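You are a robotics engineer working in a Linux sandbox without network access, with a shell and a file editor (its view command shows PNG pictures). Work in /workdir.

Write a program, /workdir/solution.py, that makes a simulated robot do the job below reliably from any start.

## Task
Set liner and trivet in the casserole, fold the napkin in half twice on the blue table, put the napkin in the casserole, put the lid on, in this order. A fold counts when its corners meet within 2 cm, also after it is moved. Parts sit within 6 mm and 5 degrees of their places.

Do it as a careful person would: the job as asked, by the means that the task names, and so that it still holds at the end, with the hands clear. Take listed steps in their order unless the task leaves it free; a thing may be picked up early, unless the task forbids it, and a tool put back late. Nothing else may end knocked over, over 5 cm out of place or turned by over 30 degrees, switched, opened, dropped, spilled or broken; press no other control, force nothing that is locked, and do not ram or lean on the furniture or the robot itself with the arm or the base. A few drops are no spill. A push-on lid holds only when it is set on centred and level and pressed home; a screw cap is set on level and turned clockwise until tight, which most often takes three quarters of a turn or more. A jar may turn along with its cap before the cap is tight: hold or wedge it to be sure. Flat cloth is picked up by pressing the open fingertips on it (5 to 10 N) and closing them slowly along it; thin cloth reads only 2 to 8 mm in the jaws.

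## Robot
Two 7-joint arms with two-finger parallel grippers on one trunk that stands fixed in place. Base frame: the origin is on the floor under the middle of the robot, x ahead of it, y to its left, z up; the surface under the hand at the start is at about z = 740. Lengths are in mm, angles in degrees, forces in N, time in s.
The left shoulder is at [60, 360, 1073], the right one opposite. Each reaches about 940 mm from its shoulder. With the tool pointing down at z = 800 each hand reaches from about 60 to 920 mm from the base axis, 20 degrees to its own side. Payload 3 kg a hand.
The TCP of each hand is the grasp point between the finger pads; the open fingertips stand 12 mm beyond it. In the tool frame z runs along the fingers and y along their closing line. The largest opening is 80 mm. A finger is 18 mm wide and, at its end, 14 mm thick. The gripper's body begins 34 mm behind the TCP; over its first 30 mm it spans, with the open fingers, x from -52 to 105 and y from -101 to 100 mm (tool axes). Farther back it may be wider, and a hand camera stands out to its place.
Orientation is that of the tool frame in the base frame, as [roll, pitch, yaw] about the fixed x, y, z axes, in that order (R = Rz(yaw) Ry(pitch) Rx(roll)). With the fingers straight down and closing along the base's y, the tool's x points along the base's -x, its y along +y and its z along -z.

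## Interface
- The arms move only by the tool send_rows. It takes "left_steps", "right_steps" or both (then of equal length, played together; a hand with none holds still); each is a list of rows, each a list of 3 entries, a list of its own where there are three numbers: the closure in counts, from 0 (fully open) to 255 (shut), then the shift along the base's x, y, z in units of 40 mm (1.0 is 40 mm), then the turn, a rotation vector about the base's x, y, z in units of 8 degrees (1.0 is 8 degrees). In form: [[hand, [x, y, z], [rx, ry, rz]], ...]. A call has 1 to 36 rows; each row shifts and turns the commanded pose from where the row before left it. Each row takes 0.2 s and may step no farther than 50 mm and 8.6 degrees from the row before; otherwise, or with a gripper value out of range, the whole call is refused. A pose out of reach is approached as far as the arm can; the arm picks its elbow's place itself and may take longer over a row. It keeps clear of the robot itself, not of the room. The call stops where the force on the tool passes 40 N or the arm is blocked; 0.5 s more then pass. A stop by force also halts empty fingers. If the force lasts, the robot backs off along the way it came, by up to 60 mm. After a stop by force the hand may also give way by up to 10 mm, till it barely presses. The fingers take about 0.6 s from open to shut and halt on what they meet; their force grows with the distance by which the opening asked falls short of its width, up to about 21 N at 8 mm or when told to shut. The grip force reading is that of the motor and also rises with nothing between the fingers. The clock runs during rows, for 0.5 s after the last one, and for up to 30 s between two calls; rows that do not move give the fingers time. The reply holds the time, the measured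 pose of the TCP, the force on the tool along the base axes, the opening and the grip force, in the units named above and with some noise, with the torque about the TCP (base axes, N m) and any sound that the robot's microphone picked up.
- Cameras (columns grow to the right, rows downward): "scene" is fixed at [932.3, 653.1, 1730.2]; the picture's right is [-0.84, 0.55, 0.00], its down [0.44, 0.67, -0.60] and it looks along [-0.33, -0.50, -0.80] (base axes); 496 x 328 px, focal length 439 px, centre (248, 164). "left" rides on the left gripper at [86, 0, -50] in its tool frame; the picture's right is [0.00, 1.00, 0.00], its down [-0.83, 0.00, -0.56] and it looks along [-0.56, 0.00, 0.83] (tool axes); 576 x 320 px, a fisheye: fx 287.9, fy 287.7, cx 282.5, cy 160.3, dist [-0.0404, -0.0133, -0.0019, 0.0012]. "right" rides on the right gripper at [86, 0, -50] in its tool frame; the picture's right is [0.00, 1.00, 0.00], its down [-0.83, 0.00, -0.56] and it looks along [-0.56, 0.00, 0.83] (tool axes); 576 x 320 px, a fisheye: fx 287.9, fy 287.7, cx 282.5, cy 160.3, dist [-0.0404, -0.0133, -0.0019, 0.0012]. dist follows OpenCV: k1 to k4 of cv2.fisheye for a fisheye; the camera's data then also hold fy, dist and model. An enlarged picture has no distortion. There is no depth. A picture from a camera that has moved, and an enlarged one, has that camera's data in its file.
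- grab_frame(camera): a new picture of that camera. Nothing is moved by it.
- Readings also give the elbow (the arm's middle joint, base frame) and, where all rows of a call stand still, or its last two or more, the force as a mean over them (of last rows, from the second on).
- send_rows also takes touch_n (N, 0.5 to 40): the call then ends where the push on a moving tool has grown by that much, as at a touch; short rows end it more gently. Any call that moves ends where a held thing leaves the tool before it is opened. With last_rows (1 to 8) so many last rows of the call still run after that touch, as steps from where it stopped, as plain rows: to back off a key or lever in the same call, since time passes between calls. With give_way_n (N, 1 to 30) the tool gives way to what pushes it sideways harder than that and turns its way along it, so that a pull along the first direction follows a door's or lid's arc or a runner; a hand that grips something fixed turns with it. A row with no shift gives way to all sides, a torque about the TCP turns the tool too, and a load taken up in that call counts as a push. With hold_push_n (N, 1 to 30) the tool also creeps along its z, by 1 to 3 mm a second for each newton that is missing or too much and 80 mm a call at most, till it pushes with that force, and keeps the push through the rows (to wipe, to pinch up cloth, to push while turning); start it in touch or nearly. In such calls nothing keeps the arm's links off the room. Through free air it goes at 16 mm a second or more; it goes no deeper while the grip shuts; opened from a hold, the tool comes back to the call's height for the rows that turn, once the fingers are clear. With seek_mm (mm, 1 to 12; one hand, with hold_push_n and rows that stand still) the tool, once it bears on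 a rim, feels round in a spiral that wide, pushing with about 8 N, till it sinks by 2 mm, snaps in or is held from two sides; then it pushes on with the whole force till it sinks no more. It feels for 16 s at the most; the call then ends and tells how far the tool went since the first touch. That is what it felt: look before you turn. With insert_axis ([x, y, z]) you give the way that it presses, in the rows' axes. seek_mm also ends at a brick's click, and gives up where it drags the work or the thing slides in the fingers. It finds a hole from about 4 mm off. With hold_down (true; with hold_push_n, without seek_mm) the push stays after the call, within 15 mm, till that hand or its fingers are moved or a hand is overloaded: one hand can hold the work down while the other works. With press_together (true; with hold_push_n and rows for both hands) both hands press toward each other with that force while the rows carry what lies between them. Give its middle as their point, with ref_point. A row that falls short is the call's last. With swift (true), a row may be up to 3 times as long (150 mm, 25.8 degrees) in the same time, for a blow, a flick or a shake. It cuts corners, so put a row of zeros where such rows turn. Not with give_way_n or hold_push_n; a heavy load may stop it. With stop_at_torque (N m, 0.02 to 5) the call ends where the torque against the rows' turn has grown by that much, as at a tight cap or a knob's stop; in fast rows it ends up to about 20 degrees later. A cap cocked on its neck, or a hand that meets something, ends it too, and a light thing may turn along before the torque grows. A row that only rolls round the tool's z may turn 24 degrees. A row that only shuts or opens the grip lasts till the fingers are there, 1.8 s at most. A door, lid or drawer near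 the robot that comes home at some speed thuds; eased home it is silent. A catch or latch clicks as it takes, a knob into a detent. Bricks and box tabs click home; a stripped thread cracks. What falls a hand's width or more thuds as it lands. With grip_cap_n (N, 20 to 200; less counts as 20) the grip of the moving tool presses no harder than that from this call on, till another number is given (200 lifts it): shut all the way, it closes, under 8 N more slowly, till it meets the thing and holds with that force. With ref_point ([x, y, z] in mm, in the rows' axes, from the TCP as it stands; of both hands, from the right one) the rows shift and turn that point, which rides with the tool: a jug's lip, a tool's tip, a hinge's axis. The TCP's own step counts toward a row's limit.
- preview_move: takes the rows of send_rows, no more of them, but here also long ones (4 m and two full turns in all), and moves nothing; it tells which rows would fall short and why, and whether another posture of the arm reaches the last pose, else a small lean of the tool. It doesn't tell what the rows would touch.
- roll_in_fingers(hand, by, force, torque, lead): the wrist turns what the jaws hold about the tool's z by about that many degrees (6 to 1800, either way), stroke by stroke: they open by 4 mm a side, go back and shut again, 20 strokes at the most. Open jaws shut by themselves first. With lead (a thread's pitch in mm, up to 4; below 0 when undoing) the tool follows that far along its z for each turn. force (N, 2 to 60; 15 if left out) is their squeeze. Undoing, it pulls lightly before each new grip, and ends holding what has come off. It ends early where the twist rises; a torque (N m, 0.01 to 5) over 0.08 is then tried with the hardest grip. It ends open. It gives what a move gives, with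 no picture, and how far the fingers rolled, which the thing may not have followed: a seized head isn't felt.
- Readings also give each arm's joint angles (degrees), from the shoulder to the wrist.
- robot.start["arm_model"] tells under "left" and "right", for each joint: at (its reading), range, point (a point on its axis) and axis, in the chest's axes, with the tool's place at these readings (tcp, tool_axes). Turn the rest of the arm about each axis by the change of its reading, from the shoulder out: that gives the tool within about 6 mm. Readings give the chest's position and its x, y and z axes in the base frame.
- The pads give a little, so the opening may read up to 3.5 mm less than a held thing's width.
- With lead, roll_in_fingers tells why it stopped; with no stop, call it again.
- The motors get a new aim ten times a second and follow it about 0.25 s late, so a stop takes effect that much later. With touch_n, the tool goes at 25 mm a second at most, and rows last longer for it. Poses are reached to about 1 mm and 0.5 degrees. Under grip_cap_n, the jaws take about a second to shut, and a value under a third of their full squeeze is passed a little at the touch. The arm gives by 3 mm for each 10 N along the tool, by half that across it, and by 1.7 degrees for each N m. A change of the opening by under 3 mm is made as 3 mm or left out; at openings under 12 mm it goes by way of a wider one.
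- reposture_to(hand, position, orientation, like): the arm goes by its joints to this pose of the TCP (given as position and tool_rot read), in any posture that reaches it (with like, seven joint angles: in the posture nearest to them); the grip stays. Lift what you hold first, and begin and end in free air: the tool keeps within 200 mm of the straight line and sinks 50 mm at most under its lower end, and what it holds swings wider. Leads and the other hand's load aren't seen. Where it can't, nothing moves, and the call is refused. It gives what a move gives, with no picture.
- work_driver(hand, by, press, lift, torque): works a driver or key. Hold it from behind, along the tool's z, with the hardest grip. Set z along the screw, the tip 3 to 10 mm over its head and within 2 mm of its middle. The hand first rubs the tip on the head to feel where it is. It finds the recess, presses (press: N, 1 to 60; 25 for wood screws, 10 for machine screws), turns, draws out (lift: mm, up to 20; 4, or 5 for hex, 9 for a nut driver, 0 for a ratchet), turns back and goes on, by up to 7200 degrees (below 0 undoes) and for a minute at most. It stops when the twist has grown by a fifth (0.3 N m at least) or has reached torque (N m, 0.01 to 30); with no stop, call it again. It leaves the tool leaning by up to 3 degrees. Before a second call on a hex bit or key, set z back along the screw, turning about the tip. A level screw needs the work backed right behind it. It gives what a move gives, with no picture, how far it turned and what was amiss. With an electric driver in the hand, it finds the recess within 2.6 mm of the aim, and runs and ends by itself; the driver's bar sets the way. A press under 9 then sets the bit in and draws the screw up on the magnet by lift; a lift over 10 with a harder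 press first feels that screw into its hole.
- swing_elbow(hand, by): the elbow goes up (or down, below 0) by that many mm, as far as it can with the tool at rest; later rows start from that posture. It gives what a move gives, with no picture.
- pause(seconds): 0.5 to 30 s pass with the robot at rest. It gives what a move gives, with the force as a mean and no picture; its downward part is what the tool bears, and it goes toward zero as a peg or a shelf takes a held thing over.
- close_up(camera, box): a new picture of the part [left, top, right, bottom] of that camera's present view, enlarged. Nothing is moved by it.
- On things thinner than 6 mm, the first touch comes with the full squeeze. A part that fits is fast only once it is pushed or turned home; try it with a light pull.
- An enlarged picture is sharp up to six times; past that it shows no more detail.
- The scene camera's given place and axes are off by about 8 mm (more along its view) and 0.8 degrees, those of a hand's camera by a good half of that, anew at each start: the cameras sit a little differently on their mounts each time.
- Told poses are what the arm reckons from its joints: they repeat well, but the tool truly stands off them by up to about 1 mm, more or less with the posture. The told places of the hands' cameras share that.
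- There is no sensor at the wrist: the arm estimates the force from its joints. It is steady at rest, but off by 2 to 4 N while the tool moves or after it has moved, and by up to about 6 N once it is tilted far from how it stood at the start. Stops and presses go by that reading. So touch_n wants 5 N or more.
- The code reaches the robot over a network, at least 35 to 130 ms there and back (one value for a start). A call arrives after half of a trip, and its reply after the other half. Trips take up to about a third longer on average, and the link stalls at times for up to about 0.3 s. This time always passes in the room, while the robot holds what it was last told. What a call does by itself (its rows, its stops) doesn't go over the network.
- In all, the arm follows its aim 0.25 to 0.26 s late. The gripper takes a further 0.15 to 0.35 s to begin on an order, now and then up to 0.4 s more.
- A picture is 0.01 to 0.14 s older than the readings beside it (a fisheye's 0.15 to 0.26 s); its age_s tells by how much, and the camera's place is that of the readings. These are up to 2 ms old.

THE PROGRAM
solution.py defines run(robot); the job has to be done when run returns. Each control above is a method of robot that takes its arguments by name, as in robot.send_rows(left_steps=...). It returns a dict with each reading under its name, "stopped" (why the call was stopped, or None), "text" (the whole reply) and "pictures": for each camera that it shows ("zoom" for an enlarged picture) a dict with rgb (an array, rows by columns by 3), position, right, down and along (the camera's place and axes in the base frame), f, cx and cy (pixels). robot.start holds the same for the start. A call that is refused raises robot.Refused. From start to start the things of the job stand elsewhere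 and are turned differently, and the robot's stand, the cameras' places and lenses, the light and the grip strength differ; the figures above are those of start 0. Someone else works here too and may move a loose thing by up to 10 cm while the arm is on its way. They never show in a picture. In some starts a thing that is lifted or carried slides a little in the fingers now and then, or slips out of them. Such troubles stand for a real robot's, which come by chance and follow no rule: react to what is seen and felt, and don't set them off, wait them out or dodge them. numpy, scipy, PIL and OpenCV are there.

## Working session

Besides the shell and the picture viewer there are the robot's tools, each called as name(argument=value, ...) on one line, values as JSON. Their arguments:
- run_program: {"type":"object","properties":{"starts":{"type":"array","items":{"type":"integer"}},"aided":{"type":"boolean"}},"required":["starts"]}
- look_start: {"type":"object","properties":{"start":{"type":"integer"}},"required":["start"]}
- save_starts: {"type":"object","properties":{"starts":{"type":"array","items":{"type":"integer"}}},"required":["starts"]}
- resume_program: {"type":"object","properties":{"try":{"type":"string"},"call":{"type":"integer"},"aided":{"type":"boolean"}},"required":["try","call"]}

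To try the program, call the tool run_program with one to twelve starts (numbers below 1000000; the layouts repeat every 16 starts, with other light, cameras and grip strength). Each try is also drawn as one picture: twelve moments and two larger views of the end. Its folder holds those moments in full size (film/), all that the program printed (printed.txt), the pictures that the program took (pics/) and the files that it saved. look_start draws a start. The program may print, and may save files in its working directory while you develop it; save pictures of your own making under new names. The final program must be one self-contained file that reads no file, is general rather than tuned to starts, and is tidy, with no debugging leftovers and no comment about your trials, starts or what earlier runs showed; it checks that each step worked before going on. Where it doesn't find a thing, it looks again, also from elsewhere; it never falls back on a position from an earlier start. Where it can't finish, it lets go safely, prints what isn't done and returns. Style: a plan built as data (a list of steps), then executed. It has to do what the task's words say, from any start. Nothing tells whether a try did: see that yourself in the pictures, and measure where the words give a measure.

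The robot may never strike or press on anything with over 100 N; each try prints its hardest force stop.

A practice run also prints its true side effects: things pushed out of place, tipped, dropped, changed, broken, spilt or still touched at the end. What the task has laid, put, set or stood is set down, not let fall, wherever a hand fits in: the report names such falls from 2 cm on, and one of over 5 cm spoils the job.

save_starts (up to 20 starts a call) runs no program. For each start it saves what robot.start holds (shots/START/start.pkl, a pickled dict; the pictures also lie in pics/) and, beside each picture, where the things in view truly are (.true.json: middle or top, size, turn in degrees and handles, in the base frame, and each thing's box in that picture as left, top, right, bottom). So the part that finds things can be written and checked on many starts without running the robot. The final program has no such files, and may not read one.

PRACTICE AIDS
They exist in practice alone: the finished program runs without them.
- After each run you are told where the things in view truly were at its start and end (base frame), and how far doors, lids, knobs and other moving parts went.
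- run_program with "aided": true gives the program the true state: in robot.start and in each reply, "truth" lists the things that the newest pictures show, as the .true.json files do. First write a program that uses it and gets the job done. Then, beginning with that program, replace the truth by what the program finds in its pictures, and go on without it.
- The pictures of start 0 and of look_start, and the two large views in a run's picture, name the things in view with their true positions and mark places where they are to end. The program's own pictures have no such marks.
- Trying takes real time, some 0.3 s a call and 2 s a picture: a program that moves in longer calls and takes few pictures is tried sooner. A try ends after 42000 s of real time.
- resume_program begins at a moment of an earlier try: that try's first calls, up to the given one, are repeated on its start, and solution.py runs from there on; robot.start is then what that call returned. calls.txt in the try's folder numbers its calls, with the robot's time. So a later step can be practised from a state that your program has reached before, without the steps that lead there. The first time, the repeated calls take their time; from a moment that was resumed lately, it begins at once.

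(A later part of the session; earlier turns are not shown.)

```bash
cd /workdir/dev; sed -n 420,460p src/d_job.py; cat src/b_vision.py; cat src/c_eyes.py
```

```text
    Step('set the trivet in the liner', Job.set_in, (TRIVET_IN,), 6),
    Step('fold the napkin in half', Job.fold, (FIRST_FOLD,), 6),
    Step('fold the napkin in half again', Job.fold, (SECOND_FOLD,), 8),
    Step('put the napkin in the casserole', Job.stow, (), 5),
    Step('put the lid on', Job.set_in, (LID_ON,), 6),
]


def carry_out(job, step):
    for _ in range(step.tries):
        try:
            step.action(job, *step.arguments)
            return True
        except (Trouble, job.arms.robot.Refused) as trouble:
            print(f'{step.title}: {trouble}')
            job.clear_hands()
    return False


def run(robot):
    job = Job(robot)
    for number, step in enumerate(PLAN):
        if not carry_out(job, step):
            print('Not done:', '; '.join(left.title for left in PLAN[number:]))
            break
    else:
        print('Done.')
    for hand in HANDS:
        job.arms.park(hand)


# ---------------------------------------------------------------- pictures

TABLE_COLOUR = np.array([0.72, 0.86, 1.0])
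CLOTH_Z = TABLE_Z + 2


def colour_gains(rgb):
    """Gains that give the table, the bluest large area of a picture, its usual colour."""
    pixels = cv2.GaussianBlur(rgb, (0, 0), 1.5).reshape(-1, 3).astype(float)
    pixels = pixels[pixels.min(1) > 25]
    warmth = pixels[:, 0] / pixels[:, 2]
    table = np.median(pixels[warmth < np.percentile(warmth, 30)], axis=0)
    return TABLE_COLOUR / table * table[2]


def mounted(picture, mount):
    """The camera's place and axes, corrected by a shift and a turn in its own axes."""
    told = np.array([picture['right'], picture['down'], picture['along']], float)
    return picture['position'] + mount[:3] @ told, turn(mount[3:], 1) @ told


class View:
    """A hand camera's picture, sorted by colour, that can be read at points of the room."""

    def __init__(self, picture, gains, mount):
        self.picture = picture
        self.eye, self.axes = mounted(picture, mount)
        rgb = cv2.GaussianBlur(picture['rgb'].astype(np.float32), (0, 0), 0.6) * gains
        red, green, blue = np.moveaxis(rgb, -1, 0) + 2
        self.area = {'red': red > 1.4 * green,
                     'yellow': (green - blue > 0.13 * (red + green + blue) + 6) & (red < 1.4 * green),
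                     'steel': (red > 0.87 * blue) & (red < 1.25 * green) & (green < 1.25 * blue),
                     'blue': red < 0.82 * blue}
        self.contrast = {'red': red - 1.15 * green, 'steel': rgb.min(-1)}

    def read(self, image, points):
        """The values of image where the points appear in it; NaN for those out of view."""
        lens = self.picture
        x, y, z = np.moveaxis((points - self.eye) @ self.axes.T, -1, 0)
        side = np.hypot(x, y) + 1e-9
        angle = np.arctan2(side, z)
        bent = angle * np.polyval([*lens['dist'][::-1], 1], angle ** 2) / side
        where = [lens['cy'] + lens['fy'] * bent * y - 0.5, lens['cx'] + lens['f'] * bent * x - 0.5]
        values = ndimage.map_coordinates(image.astype(np.float32), where, order=1, cval=np.nan)
        return np.where(angle < np.radians(62), values, np.nan)


def grid(centre, half, step):
    """A level square of points."""
    span = np.arange(-half, half + step / 2, step)
    return centre + np.stack(np.meshgrid(span, span, 0.0, indexing='ij'), -1)[:, :, 0]


def meet(eye, rays, point, normal=UP):
    """Where rays from eye meet a plane."""
    return eye + rays * ((point - eye) @ normal / (rays @ normal))[..., None]


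# ---------------------------------------------------------------- round things

Part = namedtuple('Part', 'name colour radius height')
CASSEROLE = Part('casserole', 'red', 124.0, 56.0)
LINER = Part('liner', 'steel', 116.0, 54.0)
TRIVET = Part('trivet', 'steel', 105.0, 20.0)
LID = Part('lid', 'red', 120.0, 10.0)
NAPKIN = Part('napkin', 'yellow', 130.0, CLOTH_Z - TABLE_Z)
KNOB = Part('lid', 'steel', 19.5, 46.0)
CASSEROLE_FOOT = Part('casserole', 'red', 118.0, 0.0)
SPOKES = 180


class Ring(namedtuple('Ring', 'centre normal', defaults=[UP])):
    """The pose of a part's rim."""

    @property
    def tilt(self):
        return np.degrees(np.arccos(min(self.normal[2], 1)))

    def spokes(self, count):
        angles = np.linspace(0, 2 * np.pi, count, endpoint=False)
        return np.column_stack([np.cos(angles), np.sin(angles), 0 * angles]) @ swing(UP, self.normal).T


def match_outline(view, part, guess, reach):
    """The ring near guess at which the part's colour ends best, and the share of it that does."""
    step = max(reach / 55, 2)
    centres = grid(guess.centre, reach, step).reshape(-1, 1, 3)
    spokes, area = guess.spokes(36), view.area[part.colour]
    inside = view.read(area, centres + spokes * (part.radius - 1.5 - step / 2))
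    outside = centres + spokes * (part.radius + 2 + step / 2)
    beyond = np.fmin(view.read(area, outside), view.read(area, outside - guess.normal * part.height))
    ends = inside * (1 - beyond)
    share = np.nansum(ends, 1) / np.maximum(np.isfinite(ends).sum(1), 20)
    share = ndimage.gaussian_filter(share.reshape(2 * [int(np.sqrt(len(share)))]), 0.5).ravel()
    best = guess._replace(centre=centres[share.argmax(), 0])
    return match_outline(view, part, best, 3 * step) if step > 2 else (best, share.max())


def rim_rays(view, part, ring, span):
    """Rays to the sharpest edge within span of the ring, wherever there is one."""
    spokes, radii = ring.spokes(SPOKES), part.radius + np.arange(-span - 2, span + 2.1, 0.2)
    profile = view.read(view.contrast[part.colour], ring.centre + spokes[:, None] * radii[:, None])
    drop = np.nan_to_num(-ndimage.gaussian_filter1d(profile, 3, axis=1, order=1)[:, 9:-9] / 0.2)
    peak = drop.argmax(1)
    found = (drop.max(1) > 2) & (peak > 0) & (peak < drop.shape[1] - 1)
    return (ring.centre + spokes * radii[peak + 9, None] - view.eye)[found]


def fit_rim(views, part, ring, spans, level=True):
    """Fits the ring to the rim's edge; also gives the share of the rim that lies on an edge.

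    A level ring keeps its height; any other is free to rise and tilt.
    """
    def moved(x):
        _, dx, dy, dz, roll, pitch = np.pad(x, (0, 6 - len(x)))
        return Ring(ring.centre + [dx, dy, dz], turn([roll, pitch, 0], 1) @ ring.normal)

    def misfit(x):
        centre, normal = moved(x)
        radii = [np.linalg.norm(meet(view.eye, r, centre, normal) - centre, axis=1) for view, r in zip(views, rays)]
        return np.append(np.concatenate(radii) - part.radius - x[0], np.full(3, 0.3 * x[0]))

    for span in spans:
        rays = [rim_rays(view, part, ring, span) for view in views]
        if min(map(len, rays)) < SPOKES / 6:
            return ring, 0.0
        most = np.array([2.5, 12, 12, 12, 8, 8])[:3 if level else 6]
        fit = least_squares(misfit, 0 * most, bounds=(-most, most), loss='cauchy', f_scale=span / 5, xtol=1e-3)
        ring = moved(fit.x)
    rays = [rim_rays(view, part, ring, 5) for view in views]
    return ring, (np.abs(misfit(fit.x[:1])) < 1).sum() / SPOKES / len(views)


def fit_level_rim(view, part, guess):
    """Fits a level rim that is within about 5 mm of the guess, keeping clear of other edges."""
    starts = [guess] + [guess + 2.5 * heading(angle) for angle in range(0, 360, 60)]
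    return max((fit_rim([view], part, Ring(start), (3, 2.5)) for start in starts), key=lambda fit: fit[1])


def find_level_rim(view, part, near, support=0.45):
    """The middle of a level rim at the height of near and within 130 mm of it, or None."""
    ring, share = match_outline(view, part, Ring(near), 130)
    ring, seen = fit_level_rim(view, part, ring.centre)
    return ring.centre if share > 0.4 and seen > support else None


def fit_loose_rim(views, part, guess):
    """Fits a rim that may be some way off the guess in place, height and tilt."""
    shifts = [np.zeros(3)] + [12 * way * sign for way in np.eye(3) for sign in (1, -1)]
    leans = [np.eye(3)] + [turn(heading(angle), 9) for angle in range(0, 360, 90)]
    fits = []
    for lean in leans:
        for shift in shifts:
            start = Ring(guess.centre + shift, lean @ guess.normal)
            fits.append(fit_rim(views, part, start, (9, 6, 4, 2.5), level=False))
            if fits[-1][1] > 0.5:
                return fits[-1]
    return max(fits, key=lambda fit: fit[1])


# ---------------------------------------------------------------- cloth

def cloth_area(view, near, reach, step):
    """A level grid, and its largest patch of yellow with the stripes between."""
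    points = grid(near, reach, step)
    yellow = ndimage.binary_opening(view.read(view.area['yellow'], points) > 0.5, np.ones((3, 3)))
    labels, count = ndimage.label(ndimage.maximum_filter(yellow, int(28 / step)))
    if count == 0:
        return points, yellow
    return points, yellow & (labels == np.bincount(labels[yellow]).argmax())


class Cloth(namedtuple('Cloth', 'centre line width length')):
    """A cloth's outline: its width lies along the bearing line, its length at right angles."""

    def measures(self, width, length):
        return abs(self.width - width) < 18 and abs(self.length - length) < 18


def find_cloth(view, near, line):
    """The outline of the cloth, with the axis nearest to line as its own, or None."""
    points, cloth = cloth_area(view, near, 260, 0.8)
    if cloth.sum() * 0.8 ** 2 < 4000:
        return None
    points = points[cloth]
    box = cv2.boxPoints(cv2.minAreaRect(points[:, :2].astype(np.float32)))
    line += (bearing(box[1] - box[0]) - line + 45) % 90 - 45
    corners = []
    for quarter in range(4):
        outward = heading(line + 45 + 90 * quarter)
        out = points @ outward
        corners.append(points[out > out.max() - 1.5].mean(0) + outward * 1.5)
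    a, b, c, d = corners
    width, length = (a + d - b - c) / 2, (a + b - c - d) / 2
    line = bearing(width + turn(UP, -90) @ length)
    return Cloth(np.mean(corners, axis=0), line, np.linalg.norm(width), np.linalg.norm(length))


def cloth_ends(view, position, line):
    """How far the cloth reaches behind and ahead of the fingers at position."""
    ahead, along = np.arange(-175, 175, 0.5), np.arange(-18, 19.0)
    points = at(position, CLOTH_Z + 1) + ahead[:, None, None] * heading(line + 90) + along[:, None] * heading(line)
    reached = ahead[(view.read(view.area['yellow'], points) > 0.5).sum(1) >= 3]
    return np.array([-reached.min(), reached.max()]) if len(reached) else np.zeros(2)


def table_edge(view, near):
    """The x at which the table begins."""
    points = grid(at(near, TABLE_Z), 320, 2)
    labels, _ = ndimage.label(ndimage.binary_opening(view.read(view.area['blue'], points) > 0.5, np.ones((5, 5))))
    table = labels == np.bincount(labels[labels > 0], minlength=1).argmax()
    return points[int(np.percentile(table.argmax(0)[table.any(0)], 20)), 0, 0]


def check_middles(view, near):
    """The middles of the yellow checks of the flat napkin, the largest check first."""
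    points, cloth = cloth_area(view, near, 230, 0.8)
    labels, count = ndimage.label(cloth)
    checks = sorted((points[labels == k + 1] for k in range(count)), key=len, reverse=True)
    return np.array([check.mean(0) for check in checks if len(check) > 100]).reshape(-1, 3)


def fit_mount(views, near):
    """The camera's mount error under which all views put the napkin's checks at the same places.

    Also gives by how much they still disagree.
    """
    seen = [check_middles(view, near) for view in views]
    if min(map(len, seen)) < 12:
        return np.zeros(6), np.inf
    pattern = max(seen, key=len)
    rays = np.full((len(views), len(pattern), 3), np.nan)
    for row, view, middles in zip(rays, views, seen):
        gaps = apart((middles - middles[0])[:, None], pattern - pattern[0])
        close = gaps.min(1) < 8
        row[gaps.argmin(1)[close]] = (middles[close] - view.eye) @ view.axes.T
    usable = np.isfinite(rays[..., 0])

    def scatter(mount):
        cameras = [mounted(view.picture, mount) for view in views]
        places = np.array([meet(eye, row @ axes, near) for row, (eye, axes) in zip(rays, cameras)])
        return (places - np.nanmean(places, 0))[usable][:, :2].ravel()

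    fit = least_squares(scatter, np.zeros(6), loss='soft_l1', f_scale=0.4)
    return fit.x, np.percentile(np.abs(fit.fun), 85)


# ---------------------------------------------------------------- looking

CAMERA = np.array([86.0, 0.0, -50.0])
LOOKING_LEAN = -27.0
SURVEY = [(hand, np.array([x, SIDE[hand] * y, TABLE_Z]))
          for x, y in ((570, 330), (830, 100), (450, 80), (820, 380), (450, 380)) for hand in HANDS]

# Where the left camera aims from the napkin's middle, from what height and with what yaw.
CALIBRATION_VIEWS = [((0, 130, 0), 440, 0), ((0, 0, 0), 350, 0), ((-110, 0, 0), 400, -85),
                     ((0, 130, 0), 440, -170), ((0, 0, 0), 340, -170)]

# Where the left camera stands to look at a part that the other hand holds.
SIDE_VIEWS = [(-100, 280, 260), (130, 250, 300)]


def mirrored(vector, hand):
    """A vector given for the left hand, for either."""
    return np.multiply(vector, [1.0, SIDE[hand], 1.0])


class Eyes:
    """Finds things with the hand cameras and remembers where they were last seen."""

    def __init__(self, arms):
        self.arms = arms
        self.gains = {}
        self.mount = {hand: np.zeros(6) for hand in HANDS}
        self.top = {part: TABLE_Z + part.height for part in (CASSEROLE, LINER, TRIVET, LID, NAPKIN)}
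        self.places = {}
        self.table_edge = None

    def views(self, hands):
        self.arms.robot.pause(seconds=0.5)
        views = []
        for hand in hands:
            picture = self.arms.robot.grab_frame(camera=hand)['pictures'][hand]
            if hand not in self.gains:
                self.gains[hand] = colour_gains(picture['rgb'])
            views.append(View(picture, self.gains[hand], self.mount[hand]))
        return views

    def look(self, hand, target, offset, yaw):
        """Looks at target from target + offset, or from as near to there as the arm gets."""
        homeward = unit(at(shoulder(hand) - target - offset, 0))
        for pull in range(0, 400, 20):
            eye = target + offset + pull * homeward
            rot = swing(-UP, unit(target - eye)) @ tool(yaw, LOOKING_LEAN)
            position = eye - rot @ CAMERA
            if reach_left(hand, position, rot) > 20:
                break
        self.arms.travel(hand, position, rot, 80)
        return self.views([hand])[0]

    def look_down(self, hand, target, height, yaw=0.0):
        self.arms.make_way(hand, target)
        return self.look(hand, target, UP * height, yaw)

    def look_from_side(self, hand, target):
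        return [self.look(hand, target, mirrored(offset, hand), -90 * SIDE[hand]) for offset in SIDE_VIEWS]

    def survey(self, *parts):
        """Looks over the table from one spot after another till these things are found."""
        best = dict.fromkeys(parts, 0.5)
        for hand, spot in SURVEY:
            view = self.look_down(hand, spot, 450)
            for part in parts:
                near = at(spot, self.top[part])
                if part is NAPKIN:
                    points, cloth = cloth_area(view, near, 440, 3)
                    place, share = points[cloth].sum(0) / max(cloth.sum(), 1), cloth.sum() / 1000
                else:
                    (place, _), share = match_outline(view, part, Ring(near), 440)
                if share > best[part]:
                    best[part], self.places[part] = share, place
            if min(best.values()) > 0.75:
                return
        for part in parts:
            if part not in self.places:
                raise Trouble(f'the {part.name} is not to be seen')

    def locate(self, part, measure):
        """Measures a thing from right above it; looks around if it is not where it was.

        measure(hand, near) gives the thing's middle, or None, and what else it found.
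        """
        for _ in range(4):
            if part not in self.places:
                self.survey(part)
            near = self.places.pop(part)
            centre, found = measure(nearer_hand(near), near)
            if centre is not None:
                self.places[part] = centre
                if apart(centre, near) < 30:
                    return found
        raise Trouble(f'the {part.name} is not to be found')

    def locate_rim(self, part):
        def measure(hand, near):
            centre = find_level_rim(self.look_down(hand, near, 330, -60 * SIDE[hand]), part, near)
            return centre, centre
        return self.locate(part, measure)

    def locate_cloth(self, line, height=400):
        def measure(hand, near):
            view = self.look_down(hand, near, height, line - 180 * (hand == 'left'))
            if self.table_edge is None:
                self.table_edge = table_edge(view, near)
            cloth = find_cloth(view, near, line)
            return cloth and cloth.centre, cloth
        return self.locate(NAPKIN, measure)

    def calibrate(self, hand):
        """Finds how the hand's camera really sits from several views of the flat napkin."""
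        near = self.locate_cloth(90).centre
        views = [self.look_down(hand, near + mirrored(aim, hand), height, yaw * SIDE[hand])
                 for aim, height, yaw in CALIBRATION_VIEWS]
        mount, scatter = fit_mount(views, near)
        if scatter > 0.9:
            raise Trouble(f'the views of the {hand} camera disagree')
        self.mount[hand] = mount
```

```bash
cd /workdir/dev; cat src/z_dev.py src/y_pinch.py tr.py lg.sh; ls ../runs | tail -30; cat src/x_run25.py
```

```text
# ---- development logging
import traceback
np.set_printoptions(precision=1, suppress=True, linewidth=200)
TRUTH = {}
LOG = open('log.txt', 'w')
NAMES = {'casserole': 'casserole', 'liner': 'steel liner', 'trivet': 'steel trivet', 'lid': 'casserole lid', 'napkin': 'napkin'}
NOW = {'t': 0, 'n': 0}
def log(*a):
    print('%5.0f #%d' % (NOW['t'], NOW['n']), *a, file=LOG, flush=True)
def true(part):
    return TRUTH.get(NAMES[part.name], {})
class Spy:
    def __init__(s, robot):
        s.r = robot; s.start = robot.start; s.Refused = robot.Refused; s.take(robot.start)
    def take(s, r):
        for t in r.get('truth') or []:
            if 'centre' in t: TRUTH[t['name']] = t
        if 't' in r: NOW['t'] = r['t']
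    def __getattr__(s, name):
        def call(**k):
            t0 = NOW['t']
            try: r = getattr(s.r, name)(**k)
            except s.Refused as e:
                log('   REFUSED', name, k.get('hand'), np.round(k.get('position', 0)), str(e)[:150]); raise
            NOW['n'] += 1; s.take(r)
            if name == 'reposture_to': log('   posture', k['hand'], np.round(k['position']), np.round(r[k['hand'] + '_joint angles']), np.round(r[k['hand'] + '_elbow']), 'dt %.1f' % (r['t'] - t0))
            st = r.get('stopped')
            if st and 'changed by as much' not in st: log('   STOP', st[:110], r['left_position'], r['right_position'])
            elif not st:
                for line in r['text'].split('\n'):
                    if 'out of reach' in line: log('   SHORT', line[:5], line[58:170])
                    if 'thud' in line or 'click' in line: log('   SOUND', line[:150])
            return r
        return call
def after(owner, name, show):
    f = getattr(owner, name) if owner else globals()[name]
    def g(*a, **k):
        r = f(*a, **k)
        try: show(r, *a, **k)
        except Exception: log('LOGERR', traceback.format_exc()[-300:])
        return r
    setattr(owner, name, g) if owner else globals().__setitem__(name, g)
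def err(part, c):
    return (c - true(part)['centre'])[:2] if true(part) else ''
def own():
    return np.array(true(NAPKIN)['own_corners'])
def spread():
    C = own(); return round(max(np.linalg.norm(a - b) for a in C for b in C))
after(Eyes, 'survey', lambda r, e, *parts: log('survey', *['%s %s' % (p.name, err(p, e.places[p])) for p in parts]))
after(None, 'fit_mount', lambda r, *a: log('mount', r[0][:3], (r[0][3:] * 10), 'scatter %.2f' % r[1]))
after(None, 'find_level_rim', lambda r, v, part, near, support=0: log(' rim', part.name, 'close' if support else '', None if r is None else err(part, r), 'su %.2f' % FIT[0][1]))
after(None, 'table_edge', lambda r, *a: log(' edge', r))
def show_loose(r, views, part, guess):
    ring, su = r; t = true(part)
    mid = ring.centre - ring.normal * (part.height / 2 if part is not LID else -13)
    log(' held', part.name, 'off guess', ring.centre - guess.centre, 'tilt %.1f su %.2f' % (ring.tilt, su), *(['err', mid - t['centre'], 'true tilt', t['tilt']] if t else []))
after(None, 'fit_loose_rim', show_loose)
after(Setter, 'pick', lambda r, s, *a: log(' picked', s.part.name, s.hand, s.arms.width(s.hand), s.arms.pose(s.hand)[0], 'yaw %.0f' % yaw_of(s.hand, s.arms.pose(s.hand)[1])))
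def show_low(r, s, ring):
    t = None
    log(' lowered', s.part.name, 'above seat %.1f' % (s.expected_ring().centre[2] - s.setting.seat), *([np.subtract(t['centre'], true(CASSEROLE)['centre']), t['tilt']] if t else []))
after(Setter, 'lower', show_low)
def show_fit(r, view, part, seat):
    log('  seatfit', part.name, (r[0].centre - seat)[:2], 'su %.2f' % r[1], *([np.subtract(true(part)['centre'], true(CASSEROLE)['centre']), true(part)['tilt']] if true(part) else []))
after(Setter, 'seated', lambda r, s: log(' seated', s.part.name, r, 'su %.2f' % FIT[0][1], (FIT[0][0].centre - s.brought_to)[:2], *([np.subtract(true(s.part)['centre'], true(CASSEROLE)['centre']), true(s.part)['tilt']] if true(s.part) else [])))
FIT = [0]
after(None, 'fit_level_rim', lambda r, *a: FIT.__setitem__(0, r))
after(Setter, 'draw_near', lambda r, s, c: log(' drew', c, s.arms.pose(s.hand)[0]))
def show_cloth(c, view, near, line):
    if c is None: return log(' cloth none')
    o = []
    if true(NAPKIN):
        F = np.array([heading(c.line), heading(c.line + 90)]).T; K = (np.array(true(NAPKIN)['corners']) - c.centre) @ F
        o = ['box', np.r_[K.min(0), K.max(0)][[0, 2, 1, 3]].round(), 'own', str(((own() - c.centre) @ F).round().astype(int).tolist()).replace(' ', ''), 'S', spread(), 'top', true(NAPKIN)['top_z'] - 740]
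    log(' cloth', c.centre[:2].round(), 'line %.1f %.0fx%.0f' % (c.line, c.width, c.length), *o)
after(None, 'find_cloth', show_cloth)
after(Folder, 'slide', lambda r, f, c, s: log(' slid', s[:2]))
CS = []
ENDS = []
def show_ends(r, f, line):
    ENDS.append((r, f))
    if true(NAPKIN): CS.append(own() @ heading(line + 90))
after(Folder, 'ends', show_ends)
after(None, 'evenly_gathered', lambda r, g: log(' pinch', r, 'w', ENDS[-1][1].widths(), 'before', ENDS[-2][0].ravel().round(), 'gathered', g.ravel().round(), *(['true', (CS[-1] - CS[-2]).round()] if CS else [])))
after(Folder, 'holds', lambda r, f, fold: log(' holds', r, f.widths()))
after(Folder, 'scoop', lambda r, f, *c: log(' scoop', f.widths()))
_release = Folder.release
def release(f, pair):
    log(' release', f.widths()); _release(f, pair)
Folder.release = release
_carry = carry_out
def carry_out(job, step):
    log('==', step.title); return _carry(job, step)
after(Job, 'clear_hands', lambda r, j: log('!! trouble'))
_run = run
def run(robot):
    _run(Spy(robot)); log('end')
def pinch(f, pair, fold):
    arms = f.arms
    rng = np.random.default_rng(int(abs(arms.robot.start['left_position'][0] * 1000 + arms.robot.start['right_position'][1] * 10)) + SEED + fold.size[0])
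    V = (V1, V2)[fold is SECOND_FOLD]; w, stop, clear, push, off = V[rng.integers(len(V))]
    centre = np.array(pair[:3]); pair = pair.about(heading(pair.line) * off)
    f.come_down(pair.shifted(up=6), w)
    b = f.ends(pair.line); C0 = own(); e = heading(pair.line + 90)
    def drawn():
        d = ((C0 - own()) @ e * np.sign((C0 - centre) @ e)).round().astype(int); return d[[0, 1, 3, 2]].tolist()
    arms.slide_jaws([w] * 8, hold_push_n=push)
    if stop == 0:
        arms.slide_jaws([*np.arange(w - 4, 12, -4), 0, 0, 0], hold_push_n=push)
    else:
        arms.slide_jaws([*np.linspace(w, stop, (w - stop) // 4 + 1)[1:], stop, stop], hold_push_n=push)
        arms.slide_jaws([stop] * 2, UP * (clear + 0.3 * push)); arms.slide_jaws([0] * 4)
    v = (b - f.ends(pair.line)).ravel().round().astype(int).tolist(); d1, w1 = drawn(), f.widths().tolist()
    arms.slide_jaws([0] * 4, UP * (16 - (stop > 0) * (clear + 2)))
    log('TRIAL', repr(dict(n=int(fold is SECOND_FOLD) + 1, V=(w, stop, clear, push, off), v=v, d1=d1, w1=w1, w2=f.widths().tolist(), own=((C0 - centre) @ np.array([heading(pair.line), e]).T).round().astype(int).tolist())))
Folder.pinch = pinch
SEED = 0
V1 = [(38, 0, 0, 8, 0), (50, 18, 3, 8, 0)]
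V2 = [(48, 13, 2, 8, 3), (50, 18, 2, 8, 3), (52, 18, 4, 8, 3), (54, 22, 4, 8, 3)]
import glob,sys,re
for r in sys.argv[1:]:
    for f in sorted(glob.glob(f'/workdir/runs/{r}_start*/log.txt'),key=lambda f:int(re.findall(r'start(\d+)',f)[0])):
        out=[re.findall(r'start(\d+)',f)[0]]; want=False
        for l in open(f):
            if 'TRIAL' in l:
                t=eval(l.split('TRIAL')[1]); out+=['\n   ' if t['n']==2 else '',t['V'],t['d1'],t['w1'],t['w2']]
            if ' release' in l: want=True; out.append('r'+l.split('release')[1].strip().replace(' ',','))
            if ' scoop' in l: out.append('| sc'+l.split('scoop')[1].strip().replace(' ',','))
            if want and 'own' in l:
                want=False; o=eval(re.findall(r'own (\S+)',l)[0]); S=int(re.findall(r'S (\d+)',l)[0])
                out.append(('S%d'%S+str([[p[0]-o[0][0],p[1]-o[0][1]] for p in o[1:]])) if S<200 else 'E%s'%[[o[0][0]-o[3][0],o[0][1]-o[3][1]],[o[1][0]-o[2][0],o[1][1]-o[2][1]]])
        print(*[x if isinstance(x,str) and '\n' in x else str(x).replace(' ','') for x in out])
#!/bin/bash
# lg.sh run pattern
for d in $(ls -dv /workdir/runs/$1_start*); do echo "=== ${d##*start}"; grep -E "$2" $d/log.txt | sed 's/^ *[0-9]* #[0-9]* *//; s/\. / /g; s/\.\]/]/g; s/\[ */[/g' | tr -s ' ' | cut -c1-${3:-160}; done
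029_start2
029_start3
029_start6
029_start7
029_start8
029_start9
030_start0
030_start1
030_start10
030_start11
030_start12
030_start13
030_start14
030_start15
030_start2
030_start3
030_start8
030_start9
031_start0
031_start1
031_start10
031_start11
031_start12
031_start13
031_start14
031_start15
031_start2
031_start3
031_start8
031_start9
class Y(X):
    def fold1(s, v):
        a = s.a
        s.look('left', s.c('napkin'), 740, -90, 380)
        C = s.C(); c = at(C.mean(0), 0); line = bearing(C[3] + C[0] - C[2] - C[1])
        pr = Pair(0, 0, 754, line, 170, 0, 0)
        cloth = s.rect(line, 240, -120, 120)
        if s.room(c[None], cloth, [pr])[0] < 8:
            e = heading(line)
            ds = np.arange(0, 90, 5); m = s.room(c + ds[:, None] * e, cloth, [pr]); dd = ds[np.argmax(np.minimum(m, 15))]
            a.set_opening('left', 80); R = tool(line - 180)
            a.move('left', at(c + e * 100, 850), R); a.move('left', at(c + e * 100, 775), R); a.feel_down('left', 745, 5)
            a.send({'left': [a.still_row('left')] * 2 + [[0, (e * 5 / 40).tolist(), [0, 0, 0]]] * int(dd / 5)}, hold_push_n=6)
            a.raise_to('left', 800, 10)
            s.look('left', s.c('napkin'), 740, -90, 380)
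            C = s.C(); c = at(C.mean(0), 0); line = bearing(C[3] + C[0] - C[2] - C[1])
        end = Pair(0, 0, 759 + 7 * (v['tilt1'] > 0), 45, 166, 0, v['tilt1']).shifted(45); start = end.shifted(-155, 120)
        spot, m = s.best(s.rect(45, 262, -112, 66), [end, start, Pair(0, 0, 754, 135, 100, 8, 0)], c)
        mv = lambda p: p._replace(x=p.x + spot[0], y=p.y + spot[1])
        end, start = mv(end), mv(start)
        pr = s.pinch(Pair(c[0], c[1], 754, line, 170, 0, 0).shifted(-v['off1']), v['w1'], 8, 4)
        s.snap('left'); s.snap('right'); print(' pinched', a.width('left'), a.width('right'), ((s.C() - C) @ heading(line - 90)).round(), end=' ')
        p0 = pr.shifted(0, 5, gap=166)
        a.move_pair([p0, p0.shifted(0, 120), start], 10)
        a.move_pair([start, end], 10)
        s.release(end); s.snap('left'); s.snap('right')
        C = s.C(); print('ERR1 al', (np.array([C[2] - C[1], C[3] - C[0]]) @ heading(135)).round(), 'lat', (np.array([C[2] - C[1], C[3] - C[0]]) @ heading(45)).round(), 'top', s.T['napkin']['top_z'] - 740)
    def rel(s, tag, d, cam='left'):
        s.snap(cam); t = s.T['napkin']
        C = s.C()[[2, 1, 0, 3]]; e = np.array([-d[1], d[0], 0]); q = C - C.mean(0)
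        sp = max(np.linalg.norm(a - b) for a in C for b in C)
        print(' %-6s w%.1f/%.1f S%2.0f al%s lat%s top%d' % (tag, s.a.width('left'), s.a.width('right'), sp, (q @ d).round().astype(int), (q @ e).round().astype(int), t['top_z'] - 740))
        return C
    def fold2(s, v):
        a = s.a
        for k, off in enumerate((0, -3, 3, 0)):
            C = s.C(); e = at(C[3] + C[0] - C[2] - C[1], 0); e /= np.linalg.norm(e); line = bearing(e) + 90
            c = at(C.mean(0), 0) + heading(line) * 64
            pr = Pair(c[0], c[1], 755, line, v['gap'], v['lean'], 0).shifted(-v['off'] - off)
            if k == 0: s.over(pr, v['w'])
            else:
                for h in HANDS: a.set_opening(h, v['w'])
                a.move_all(pr._replace(z=785).poses(), 4)
            z = s.squeeze(v['w'], v['push'], 4); s.snap('left'); s.snap('right'); ws = a.width('left'), a.width('right')
            print(' gathered', np.abs((s.C() - C) @ e).round()[[2, 1, 0, 3]], ws)
            if max(ws) < 7 and np.abs((s.C() - C) @ e).min() > 8: break
            s.jaws([*np.arange(14, v['w'] + 3, 4)], v['push'])
            s.unload(); a.move_all(pr._replace(z=790).poses(), 6); s.snap('right')
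        else: raise Trouble('no pinch')
        s.unload(); pr = pr._replace(z=z)
        end = Pair(0, 0, 754 + v['low'], 80, v['gap'] - 2, v['lean'], v['tilt']).shifted(45)
        start = end.shifted(-170)._replace(z=882); mid = end.shifted(-50)._replace(z=784)
        spot, m = s.best(s.rect(80, 134, -128, 100), [end, start, mid, end.shifted(10, tilt=0)], c)
        mv = lambda p: p._replace(x=p.x + spot[0], y=p.y + spot[1])
        end, start, mid = mv(end), mv(start), mv(mid)
        p0 = pr.shifted(0, 5, gap=v['gap'] - 2)
        a.move_pair([p0, p0.shifted(0, 122), start], 10)
        a.move_pair([start, mid, end], 7)
        s.rel('fold2', end.ahead)
        return end, spot
    def both(s, ws, shift=(0, 0, 0), **o):
        a = s.a; rows = {h: [] for h in HANDS}
        for w in ws:
            for h in HANDS:
                a.set_opening(h, w); rows[h].append([a.closure[h], (np.array(shift, float) / len(ws) / 40).tolist(), [0, 0, 0]])
        a.send(rows, **o)
    def zoom(s):
        s.r.pause(seconds=0.5)
        for h in HANDS: s.r.close_up(camera=h, box=[170, 160, 400, 320])
    def nose(s, d):
        K = np.array(s.T['napkin']['corners'])
        ax = [at(K[1] - K[0], 0), at(K[2] - K[1], 0)]; u = max(ax, key=lambda q: abs(q @ d) / np.linalg.norm(q)); u = u / np.linalg.norm(u) * np.sign(u @ d)
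        return K.mean(0) + u * np.ptp(K @ u) / 2, (bearing(u) - 90 + 90) % 360 - 90, np.ptp(K @ u)
    def scoop(s, pr, v):
        a = s.a; d = pr.ahead
        a.grip(HANDS, 44); up = pr.shifted(10)._replace(z=795); a.move_pair([pr, up]); s.zoom(); s.rel('free', d)
        n, line, L = s.nose(d); t = np.radians(v['st']); d = heading(line + 90)
        c = d * np.cos(t) - UP * np.sin(t); z = -d * np.sin(t) - UP * np.cos(t)
        def hands(ahead, rise, w):
            p = at(n, 742 + 14 * np.sin(t) + rise) + d * ahead - c * w / 2 - 12 * z
            return Pair(*p, line, pr.gap, pr.lean, v['st'])
        W = 60
        for h in HANDS: a.set_opening(h, W)
        g = hands(6, 0, W); a.move_pair([up, g._replace(z=795), g], 5)
        b, h = v['b'], v['h']
        g2 = hands(-5 - b, h, W); a.move_pair([g, hands(-5, 0, W), g2], 3); s.zoom()
        g3 = hands(-5 - b - 8, h, 4)
        s.both([54, 48, 42, 36, 30, 24, 18, 12, 0, 0], np.subtract(g3[:3], g2[:3])); s.both([0] * 3)
        s.zoom(); s.rel('scoop', d)
        return g3
    def lay(s, pr, hang, k, floor, line, clow, ctilt):
        a = s.a
        p1 = pr.shifted(-70, tilt=0)._replace(z=floor + 12 + hang + 65)
        mid = Pair(k[0], k[1], floor + 12 + clow, line, pr.gap, pr.lean, 0)
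        fin = mid.shifted(48, tilt=ctilt)
        top = mid.shifted(-68)._replace(z=p1.z)
        a.move_pair([pr, pr.shifted(-10, 20), p1._replace(z=885), p1], 10)
        a.move_pair([p1, top], 15)
        low = top._replace(z=floor + 12 + hang + 4)
        a.move_pair([top, low, fin.shifted(-25, 10), fin], 7); s.rel('laid', mid.ahead)
        s.release(fin)
        return mid
def run(robot):
    x = Y(robot); a = x.a
    v = dict(BASE, off1=0, off=0, w1=38, w=38, push=8, **variant([dict(k=k, tilt1=(0, 22)[k // 6], st=(8, 16)[k % 2], b=(6, 10, 14)[k % 3], h=(6, 12, 18)[k % 3]) for k in range(12)]))
    x.snap('scene')
    try:
        a.move('right', np.array([450, -300, 1000.]), tool(90), 40)
        x.fold1(v)
        end, spot = x.fold2(v)
        pr = x.scoop(end, v)
        k = x.c('casserole'); d = x.lay(pr, 120, k, 757, 72, 24, 15).ahead
        x.park('left'); x.look('right', k, 800, 90); x.rel('in', d, 'right'); print('  centre off', round((x.c('napkin') - k) @ d))
    except Trouble as e:
        import traceback; print(traceback.format_exc().split('\n')[1:7:3], 'TROUBLE', str(e)[:80])
```

```bash
cd /workdir/dev; grep -n -A14 'def squeeze\|def over\|def jaws\|def unload' src/x_exp.py src/x_run.py | cut -d- -f3- | head -70; grep -n 'BASE' src/x_*.py | head; for d in $(ls -dv ../runs/024_start* ../runs/025_start*); do echo "${d##*/}: $(grep -E 'gathered|fold2|scoop|laid| in ' $d/printed.txt | tr -s ' ' | cut -c1-70 | tr '\n' '|')"; done
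```

```text
src/x_exp.py:110:    def over(s, pr, w):
        a = s.a
        for h in HANDS: a.set_opening(h, w)
        far = pr._replace(gap=max(pr.gap, 210), z=880)
        a.move_all(far.poses())
        a.move_pair([far, pr._replace(gap=max(pr.gap, 150), z=835)], 15)
        a.move_pair([pr._replace(gap=max(pr.gap, 150), z=835), pr._replace(z=800), pr._replace(z=pr.z + 16)], 6)
src/x_exp.py:117:    def jaws(s, ws, push, hs=HANDS, creep=False):
        a = s.a; rows = {h: [] for h in hs}
        for i, w in enumerate(ws):
            for h in hs:
                a.set_opening(h, w); r = a.still_row(h)
                if creep: r[2] = [0, 0, 0.01 * (-1) ** i]
                rows[h].append(r)
        a.send(rows, hold_push_n=push)
src/x_exp.py:125:    def squeeze(s, w, push, step=4, creep=False):
        a = s.a
        a.move_all({h: (at(a.pose(h)[0], 759), a.pose(h)[1]) for h in HANDS}, 4)
        s.jaws([w] * 8, push)
        s.jaws([*np.arange(w - step, 12 if not creep else 0, -step), 0, 0, 0] + [0] * 3 * creep, push, creep=creep)
        return np.mean([a.pose(h)[0][2] for h in HANDS])
src/x_exp.py:131:    def unload(s):
        s.a.send({h: [[s.a.closure[h], [0, 0, 0.1], [0, 0, 0]]] * 2 for h in HANDS})
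    def pinch(s, pr, w, push, step=4, creep=False):
        s.over(pr, w); z = s.squeeze(w, push, step, creep); s.unload()
        return pr._replace(z=z)
    def slide(s, h, p, yaw, d):
        a = s.a; a.set_opening(h, 30); R = tool(yaw)
        a.move(h, at(p, 850), R); a.move(h, at(p, 770), R); a.feel_down(h, 745, 5)
        n = int(np.ceil(np.linalg.norm(d) / 5))
        a.send({h: [a.still_row(h)] * 2 + [[a.closure[h], (d / n / 40).tolist(), [0, 0, 0]]] * n}, hold_push_n=6)
        a.raise_to(h, 800, 10); a.set_opening(h, 80)
    def C(s): return np.array(s.T['napkin']['own_corners'])
    def release(s, pr, sg=1, w=28):
        a = s.a
        a.grip(HANDS, w)
src/x_exp.py:253:BASE = dict(floor=748, gap=100, lean=8, w=44, off=0, tilt=22, low=12, roff=0, rw=50, rpush=7, clow=28, ctilt=15, cend=45)
src/x_run.py:105:    v = dict(BASE, off1=0, w1=38, tilt1=22, **variant([dict(k=k) for k in range(12)]))
src/x_run25.py:105:    v = dict(BASE, off1=0, off=0, w1=38, w=38, push=8, **variant([dict(k=k, tilt1=(0, 22)[k // 6], st=(8, 16)[k % 2], b=(6, 10, 14)[k % 3], h=(6, 12, 18)[k % 3]) for k in range(12)]))
024_start8:  gathered [18. 17. 16. 16.] (2.4, 2.7)| fold2 w2.2/2.7 S13 al[ 7 0 -4 -3] lat[ 4 -4 -2 2] top26| laid w3.7/4.1 S28 al[ 0 -14 5 9] lat[ 0 -10 4 6] top28| scoop6 w0.0/3.6 S26 al[ 0 -13 5 8] lat[ 0 -11 4 6] top22| laid w0.0/3.6 S26 al[ 2 -7 1 5] lat[ 13 1 -10 -4] top29| laid w9.4/4.1 S52 al[-6 -5 5 5] lat[ 26 23 -25 -24] top28|
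024_start9:  gathered [21. 19. 15. 15.] (2.4, 4.3)| fold2 w2.4/2.7 S10 al[ 6 0 -2 -3] lat[ 2 -4 0 2] top25| laid w2.4/9.7 S20 al[-3 -7 5 5] lat[-5 -8 6 7] top21| L127 nose+12 scoop14 w2.2/1.4 S20 al[-3 -7 6 5] lat[-5 -9 7 7] top26| laid w2.2/1.4 S55 al[ -1 -13 -8 22] lat[ -5 -18 -2 25] top19| laid w1.9/1.6 S52 al[21 -9 -7 -5] lat[ -3 -21 -5 30] top22|
024_start12:  gathered [18. 18. 15. 16.] (2.2, 2.8)| fold2 w2.2/2.8 S14 al[ 7 4 -6 -5] lat[ 3 -2 -2 0] top25|[' File "solution.py", line 590, in run', ' File "solution.py", line 5|
024_start14:  gathered [21. 21. 16. 14.] (4.4, 5.1)| fold2 w4.2/2.6 S11 al[ 6 2 -4 -4] lat[ 3 -2 -1 1] top26| laid w2.4/2.7 S14 al[ 8 -3 -3 -2] lat[ 5 -4 -2 0] top27| laid w1.9/3.6 S23 al[ 10 -12 -3 4] lat[-4 -8 6 6] top30| L127 nose+13 scoop6 w0.0/3.7 S21 al[11 -7 -5 1] lat[-3 -8 5 6] top24| laid w0.0/4.1 S43 al[ 1 1 0 -1] lat[ 17 14 -9 -21] top37|
024_start24:  gathered [19. 16. 6. 13.] (6.5, 2.0)| gathered [18. 8. 7. 15.] (2.2, 2.0)| gathered [21. 14. 8. 9.] (1.8, 1.8)| gathered [14. 18. 11. 14.] (2.2, 6.8)| fold2 w2.2/2.0 S86 al[ 13 43 -41 -15] lat[ 30 -29 -35 34] top29| laid w2.0/2.0 S100 al[ 16 43 -43 -16] lat[ 38 -31 -42 35] top29| laid w3.0/1.8 S113 al[ 16 54 -48 -22] lat[ 45 -41 -47 43] top28| L134 nose+9 scoop6 w1.8/0.0 S116 al[ 15 59 -46 -28] lat[ 47 -38 -47 3| laid w1.8/0.0 S107 al[ 47 27 -55 -18] lat[-30 -31 5 55] top42| edge 350.0 100 30 every row is in reach| edge 350.0 200 30 every row is in reach| edge 350.0 100 45 every row is in reach|
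024_start25:  gathered [17. 18. 14. 15.] (2.5, 5.5)| fold2 w2.5/3.0 S10 al[ 6 0 -2 -3] lat[ 2 -4 0 2] top26| L128 nose+10 scoop14 w2.0/2.0 S 9 al[ 5 0 -2 -3] lat[ 2 -4 0 2] top26| laid w2.0/2.0 S 9 al[ 5 -1 -2 -2] lat[ 2 -4 0 1] top18| laid w1.8/2.0 S 5 al[ 3 -1 -2 -1] lat[ 2 -1 0 0] top18| laid w2.0/3.6 S 5 al[ 3 0 -2 0] lat[ 1 0 -1 0] top18|
024_start28:  gathered [23. 21. 14. 14.] (2.5, 3.4)| fold2 w2.5/3.1 S14 al[ 7 2 -3 -6] lat[ 3 -3 -1 1] top26| L132 nose+10[' File "solution.py", line 590, in run', ' File "solutio|
024_start30:  gathered [20. 20. 15. 15.] (2.2, 2.8)| fold2 w2.2/2.8 S12 al[ 8 -1 -3 -4] lat[ 2 -4 0 3] top26| laid w2.2/2.8 S10 al[ 6 -1 -3 -2] lat[ 2 -1 -1 0] top23| L129 nose+7 scoop14 w0.0/2.0 S10 al[ 6 -1 -3 -2] lat[ 2 -1 -1 0] top2| laid w0.0/2.0 S 6 al[ 0 -1 -1 2] lat[ 2 -4 2 1] top38| laid w0.0/2.0 S 9 al[ 0 -2 -1 3] lat[ 1 -4 4 0] top36|
024_start40:  gathered [22. 20. 15. 15.] (2.7, 3.2)| fold2 w2.7/3.0 S13 al[ 7 1 -3 -5] lat[ 5 -5 -1 1] top25| laid w3.5/6.8 S25 al[ -2 -10 6 6] lat[ -1 -12 6 6] top27|[' File "solution.py", line 590, in run', ' File "solution.py", line 5|
024_start41:  gathered [21. 19. 16. 16.] (4.6, 3.7)| fold2 w4.4/2.6 S15 al[ 8 4 -5 -7] lat[ 3 -2 -1 0] top26| L131 nose+7 scoop6 w0.0/3.7 S11 al[ 6 2 -4 -5] lat[ 2 -3 0 1] top27| laid w0.0/3.7 S10 al[ 6 0 -4 -3] lat[-1 -5 3 3] top36| laid w1.2/3.7 S11 al[ 5 -1 -3 0] lat[-4 -3 4 3] top24| L128 nose+3 scoop14 w0.0/2.4 S12 al[ 6 -1 -3 -2] lat[-4 -3 4 4] top29| laid w0.0/2.2 S19 al[ 4 -1 -3 0] lat[-9 -8 8 9] top36| edge 400.0 100 30 every row is in reach| edge 400.0 200 30 every row is in reach| edge 400.0 100 45 every row is in reach|
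024_start44:  gathered [20. 19. 16. 16.] (5.3, 3.0)| fold2 w2.5/2.9 S15 al[ 8 4 -7 -6] lat[ 1 -4 1 2] top26| laid w2.5/3.6 S 7 al[ 1 -1 -1 0] lat[-2 -3 2 3] top31| L128 nose+12[' File "solution.py", line 590, in run', ' File "solutio|
024_start46:  gathered [19. 18. 16. 16.] (5.5, 3.0)| fold2 w2.5/3.0 S16 al[ 9 4 -6 -7] lat[ 2 -4 0 1] top26| laid w2.5/3.2 S17 al[10 -1 -5 -4] lat[ 5 -3 -1 0] top27| laid w2.2/3.0 S 9 al[ 5 0 -3 -1] lat[ 1 -1 -1 0] top22| L128 nose+5 scoop6 w0.0/2.2 S 9 al[ 5 0 -3 -3] lat[ 2 0 -1 0] top18| laid w0.0/2.2 S 9 al[ 5 -1 -2 -1] lat[-4 -1 2 2] top39|
025_start8:  gathered [18. 18. 15. 16.] (4.8, 2.9)| fold2 w4.8/2.7 S11 al[ 5 3 -3 -5] lat[ 3 -2 -1 0] top26| scoop w2.2/4.1 S12 al[ 6 3 -4 -5] lat[ 3 -2 -1 0] top37| laid w2.0/3.9 S13 al[ 7 3 -6 -5] lat[ 0 -4 1 3] top55| in w80.1/80.1 S14 al[ 8 3 -5 -6] lat[ 0 -4 1 2] top30|
025_start9:  gathered [19. 19. 16. 16.] (4.6, 4.3)| fold2 w2.4/2.7 S10 al[ 6 0 -3 -3] lat[ 3 -4 -1 2] top25| scoop w2.2/3.5 S10 al[ 6 0 -3 -3] lat[ 3 -4 -1 2] top25| laid w2.2/3.5 S10 al[ 5 0 -2 -3] lat[ 2 -2 0 0] top48| in w79.7/79.9 S 9 al[ 5 0 -3 -3] lat[ 2 -2 0 0] top23|
025_start12:  gathered [19. 19. 16. 16.] (2.2, 2.8)| fold2 w2.2/2.8 S10 al[ 6 1 -4 -3] lat[ 2 -5 0 3] top25| scoop w2.2/3.4 S12 al[ 7 2 -4 -5] lat[ 2 -4 -1 2] top31| laid w2.2/3.4 S12 al[ 7 1 -2 -5] lat[ 3 -2 0 0] top51| in w80.1/80.1 S10 al[ 6 0 -2 -4] lat[ 3 -3 -1 0] top24|
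025_start14:  gathered [20. 10. 6. 14.] (5.3, 1.9)| gathered [16. 16. 6. 15.] (2.2, 1.9)| gathered [14. 16. 13. 16.] (2.4, 3.2)| fold2 w2.4/2.0 S89 al[ -3 33 -37 6] lat[ 29 -36 -35 42] top30| scoop w0.0/1.5 S86 al[ 6 24 -44 14] lat[ 29 -44 -24 39] top29| laid w0.0/1.4 S230 al[ 9 103 -113 0] lat[ 59 -109 -33 82] top63| in w80.1/80.1 S229 al[ 9 103 -112 -1] lat[ 59 -109 -33 82] top63|
025_start24:  gathered [20. 9. 5. 16.] (2.2, 2.0)| gathered [13. 13. 16. 16.] (5.0, 2.0)| fold2 w4.5/2.0 S76 al[ 2 33 -31 -4] lat[ 30 -30 -35 35] top27| scoop w2.0/1.5 S73 al[ 9 31 -31 -9] lat[ 34 -30 -27 24] top22| laid w2.0/1.5 S83 al[ 19 40 -39 -19] lat[ 28 -29 -29 30] top45| in w79.5/80.0 S85 al[ 19 40 -40 -20] lat[ 28 -30 -28 30] top30|
025_start25:  gathered [20. 18. 13. 15.] (2.5, 4.7)| fold2 w2.3/3.0 S11 al[ 6 1 -4 -4] lat[ 2 -4 0 1] top25| scoop w2.6/3.5 S 9 al[ 4 -1 -3 -1] lat[ 1 -5 1 3] top23| laid w2.3/3.4 S 8 al[ 5 0 -2 -2] lat[ 1 -3 1 1] top53| in w80.0/80.0 S 7 al[ 4 0 -3 -2] lat[ 2 -3 0 1] top20|
025_start28:  gathered [20. 19. 15. 15.] (4.6, 4.0)| fold2 w4.5/3.8 S10 al[ 6 1 -3 -3] lat[ 2 -4 0 2] top26| scoop w2.5/3.8 S10 al[ 6 1 -4 -3] lat[ 2 -4 -1 2] top27| laid w2.5/3.6 S15 al[ 8 4 -5 -6] lat[ 2 -2 0 0] top52| in w79.6/80.0 S13 al[ 7 4 -5 -6] lat[ 1 -2 0 1] top28|
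025_start30:  gathered [20. 10. 6. 14.] (2.2, 2.0)| gathered [16. 13. 9. 13.] (5.0, 3.9)| fold2 w2.2/2.0 S76 al[ 1 16 -17 0] lat[ 20 -14 -39 32] top53| scoop w2.2/9.2 S81 al[ 0 12 -21 9] lat[ 20 -15 -38 33] top54| laid w2.0/9.2 S90 al[ 27 29 -46 -10] lat[ 18 -26 -33 40] top56| in w79.8/80.1 S89 al[ 28 29 -45 -12] lat[ 18 -26 -32 40] top57|
025_start40:  gathered [19. 9. 8. 16.] (4.9, 1.9)| gathered [15. 9. 8. 13.] (4.6, 4.1)| gathered [16. 16. 6. 12.] (4.6, 1.9)| gathered [17. 14. 6. 15.] (5.1, 3.5)|[' File "solution.py", line 585, in run', ' File "solution.py", line 5|
025_start41:  gathered [21. 20. 15. 14.] (4.8, 2.7)| fold2 w2.2/2.6 S15 al[ 9 -1 -4 -4] lat[ 4 -5 -1 2] top27| scoop w1.9/1.9 S20 al[11 0 -4 -7] lat[ 6 -4 -1 -1] top28| laid w1.9/1.7 S41 al[ 28 -6 -10 -12] lat[ 2 -4 0 2] top45| in w79.7/79.7 S38 al[ 28 -7 -11 -10] lat[ 2 -4 0 1] top30|
025_start44:  gathered [18. 10. 8. 16.] (4.6, 2.1)| gathered [15. 7. 8. 16.] (4.8, 4.2)| gathered [18. 10. 5. 13.] (4.6, 2.1)| gathered [16. 9. 6. 13.] (4.2, 4.9)|[' File "solution.py", line 585, in run', ' File "solution.py", line 5|
025_start46:  gathered [20. 9. 6. 16.] (4.0, 2.0)| gathered [14. 8. 8. 15.] (4.5, 4.2)| gathered [16. 18. 14. 13.] (4.0, 7.0)| gathered [33. 19. 13. 12.] (4.8, 4.0)| fold2 w4.5/4.0 S20 al[13 -3 -5 -4] lat[ 7 -5 -2 -1] top28| scoop w2.2/2.8 S21 al[12 -3 -5 -4] lat[ 8 -6 -2 -1] top27| laid w2.2/2.8 S22 al[15 -2 -6 -7] lat[ 4 -2 -1 0] top54| in w80.0/80.0 S22 al[15 -3 -7 -5] lat[ 4 -2 -1 -1] top27|
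```

```bash
cd /workdir/dev; python3 tr.py 030 031 | cut -c1-260
```

```text
Traceback (most recent call last):
  File "/workdir/dev/tr.py", line 7, in <module>
    t=eval(l.split('TRIAL')[1]); out+=['\n   ' if t['n']==2 else '',t['V'],t['d1'],t['w1'],t['w2']]
                                                                    ~^^^^^
KeyError: 'V'
```

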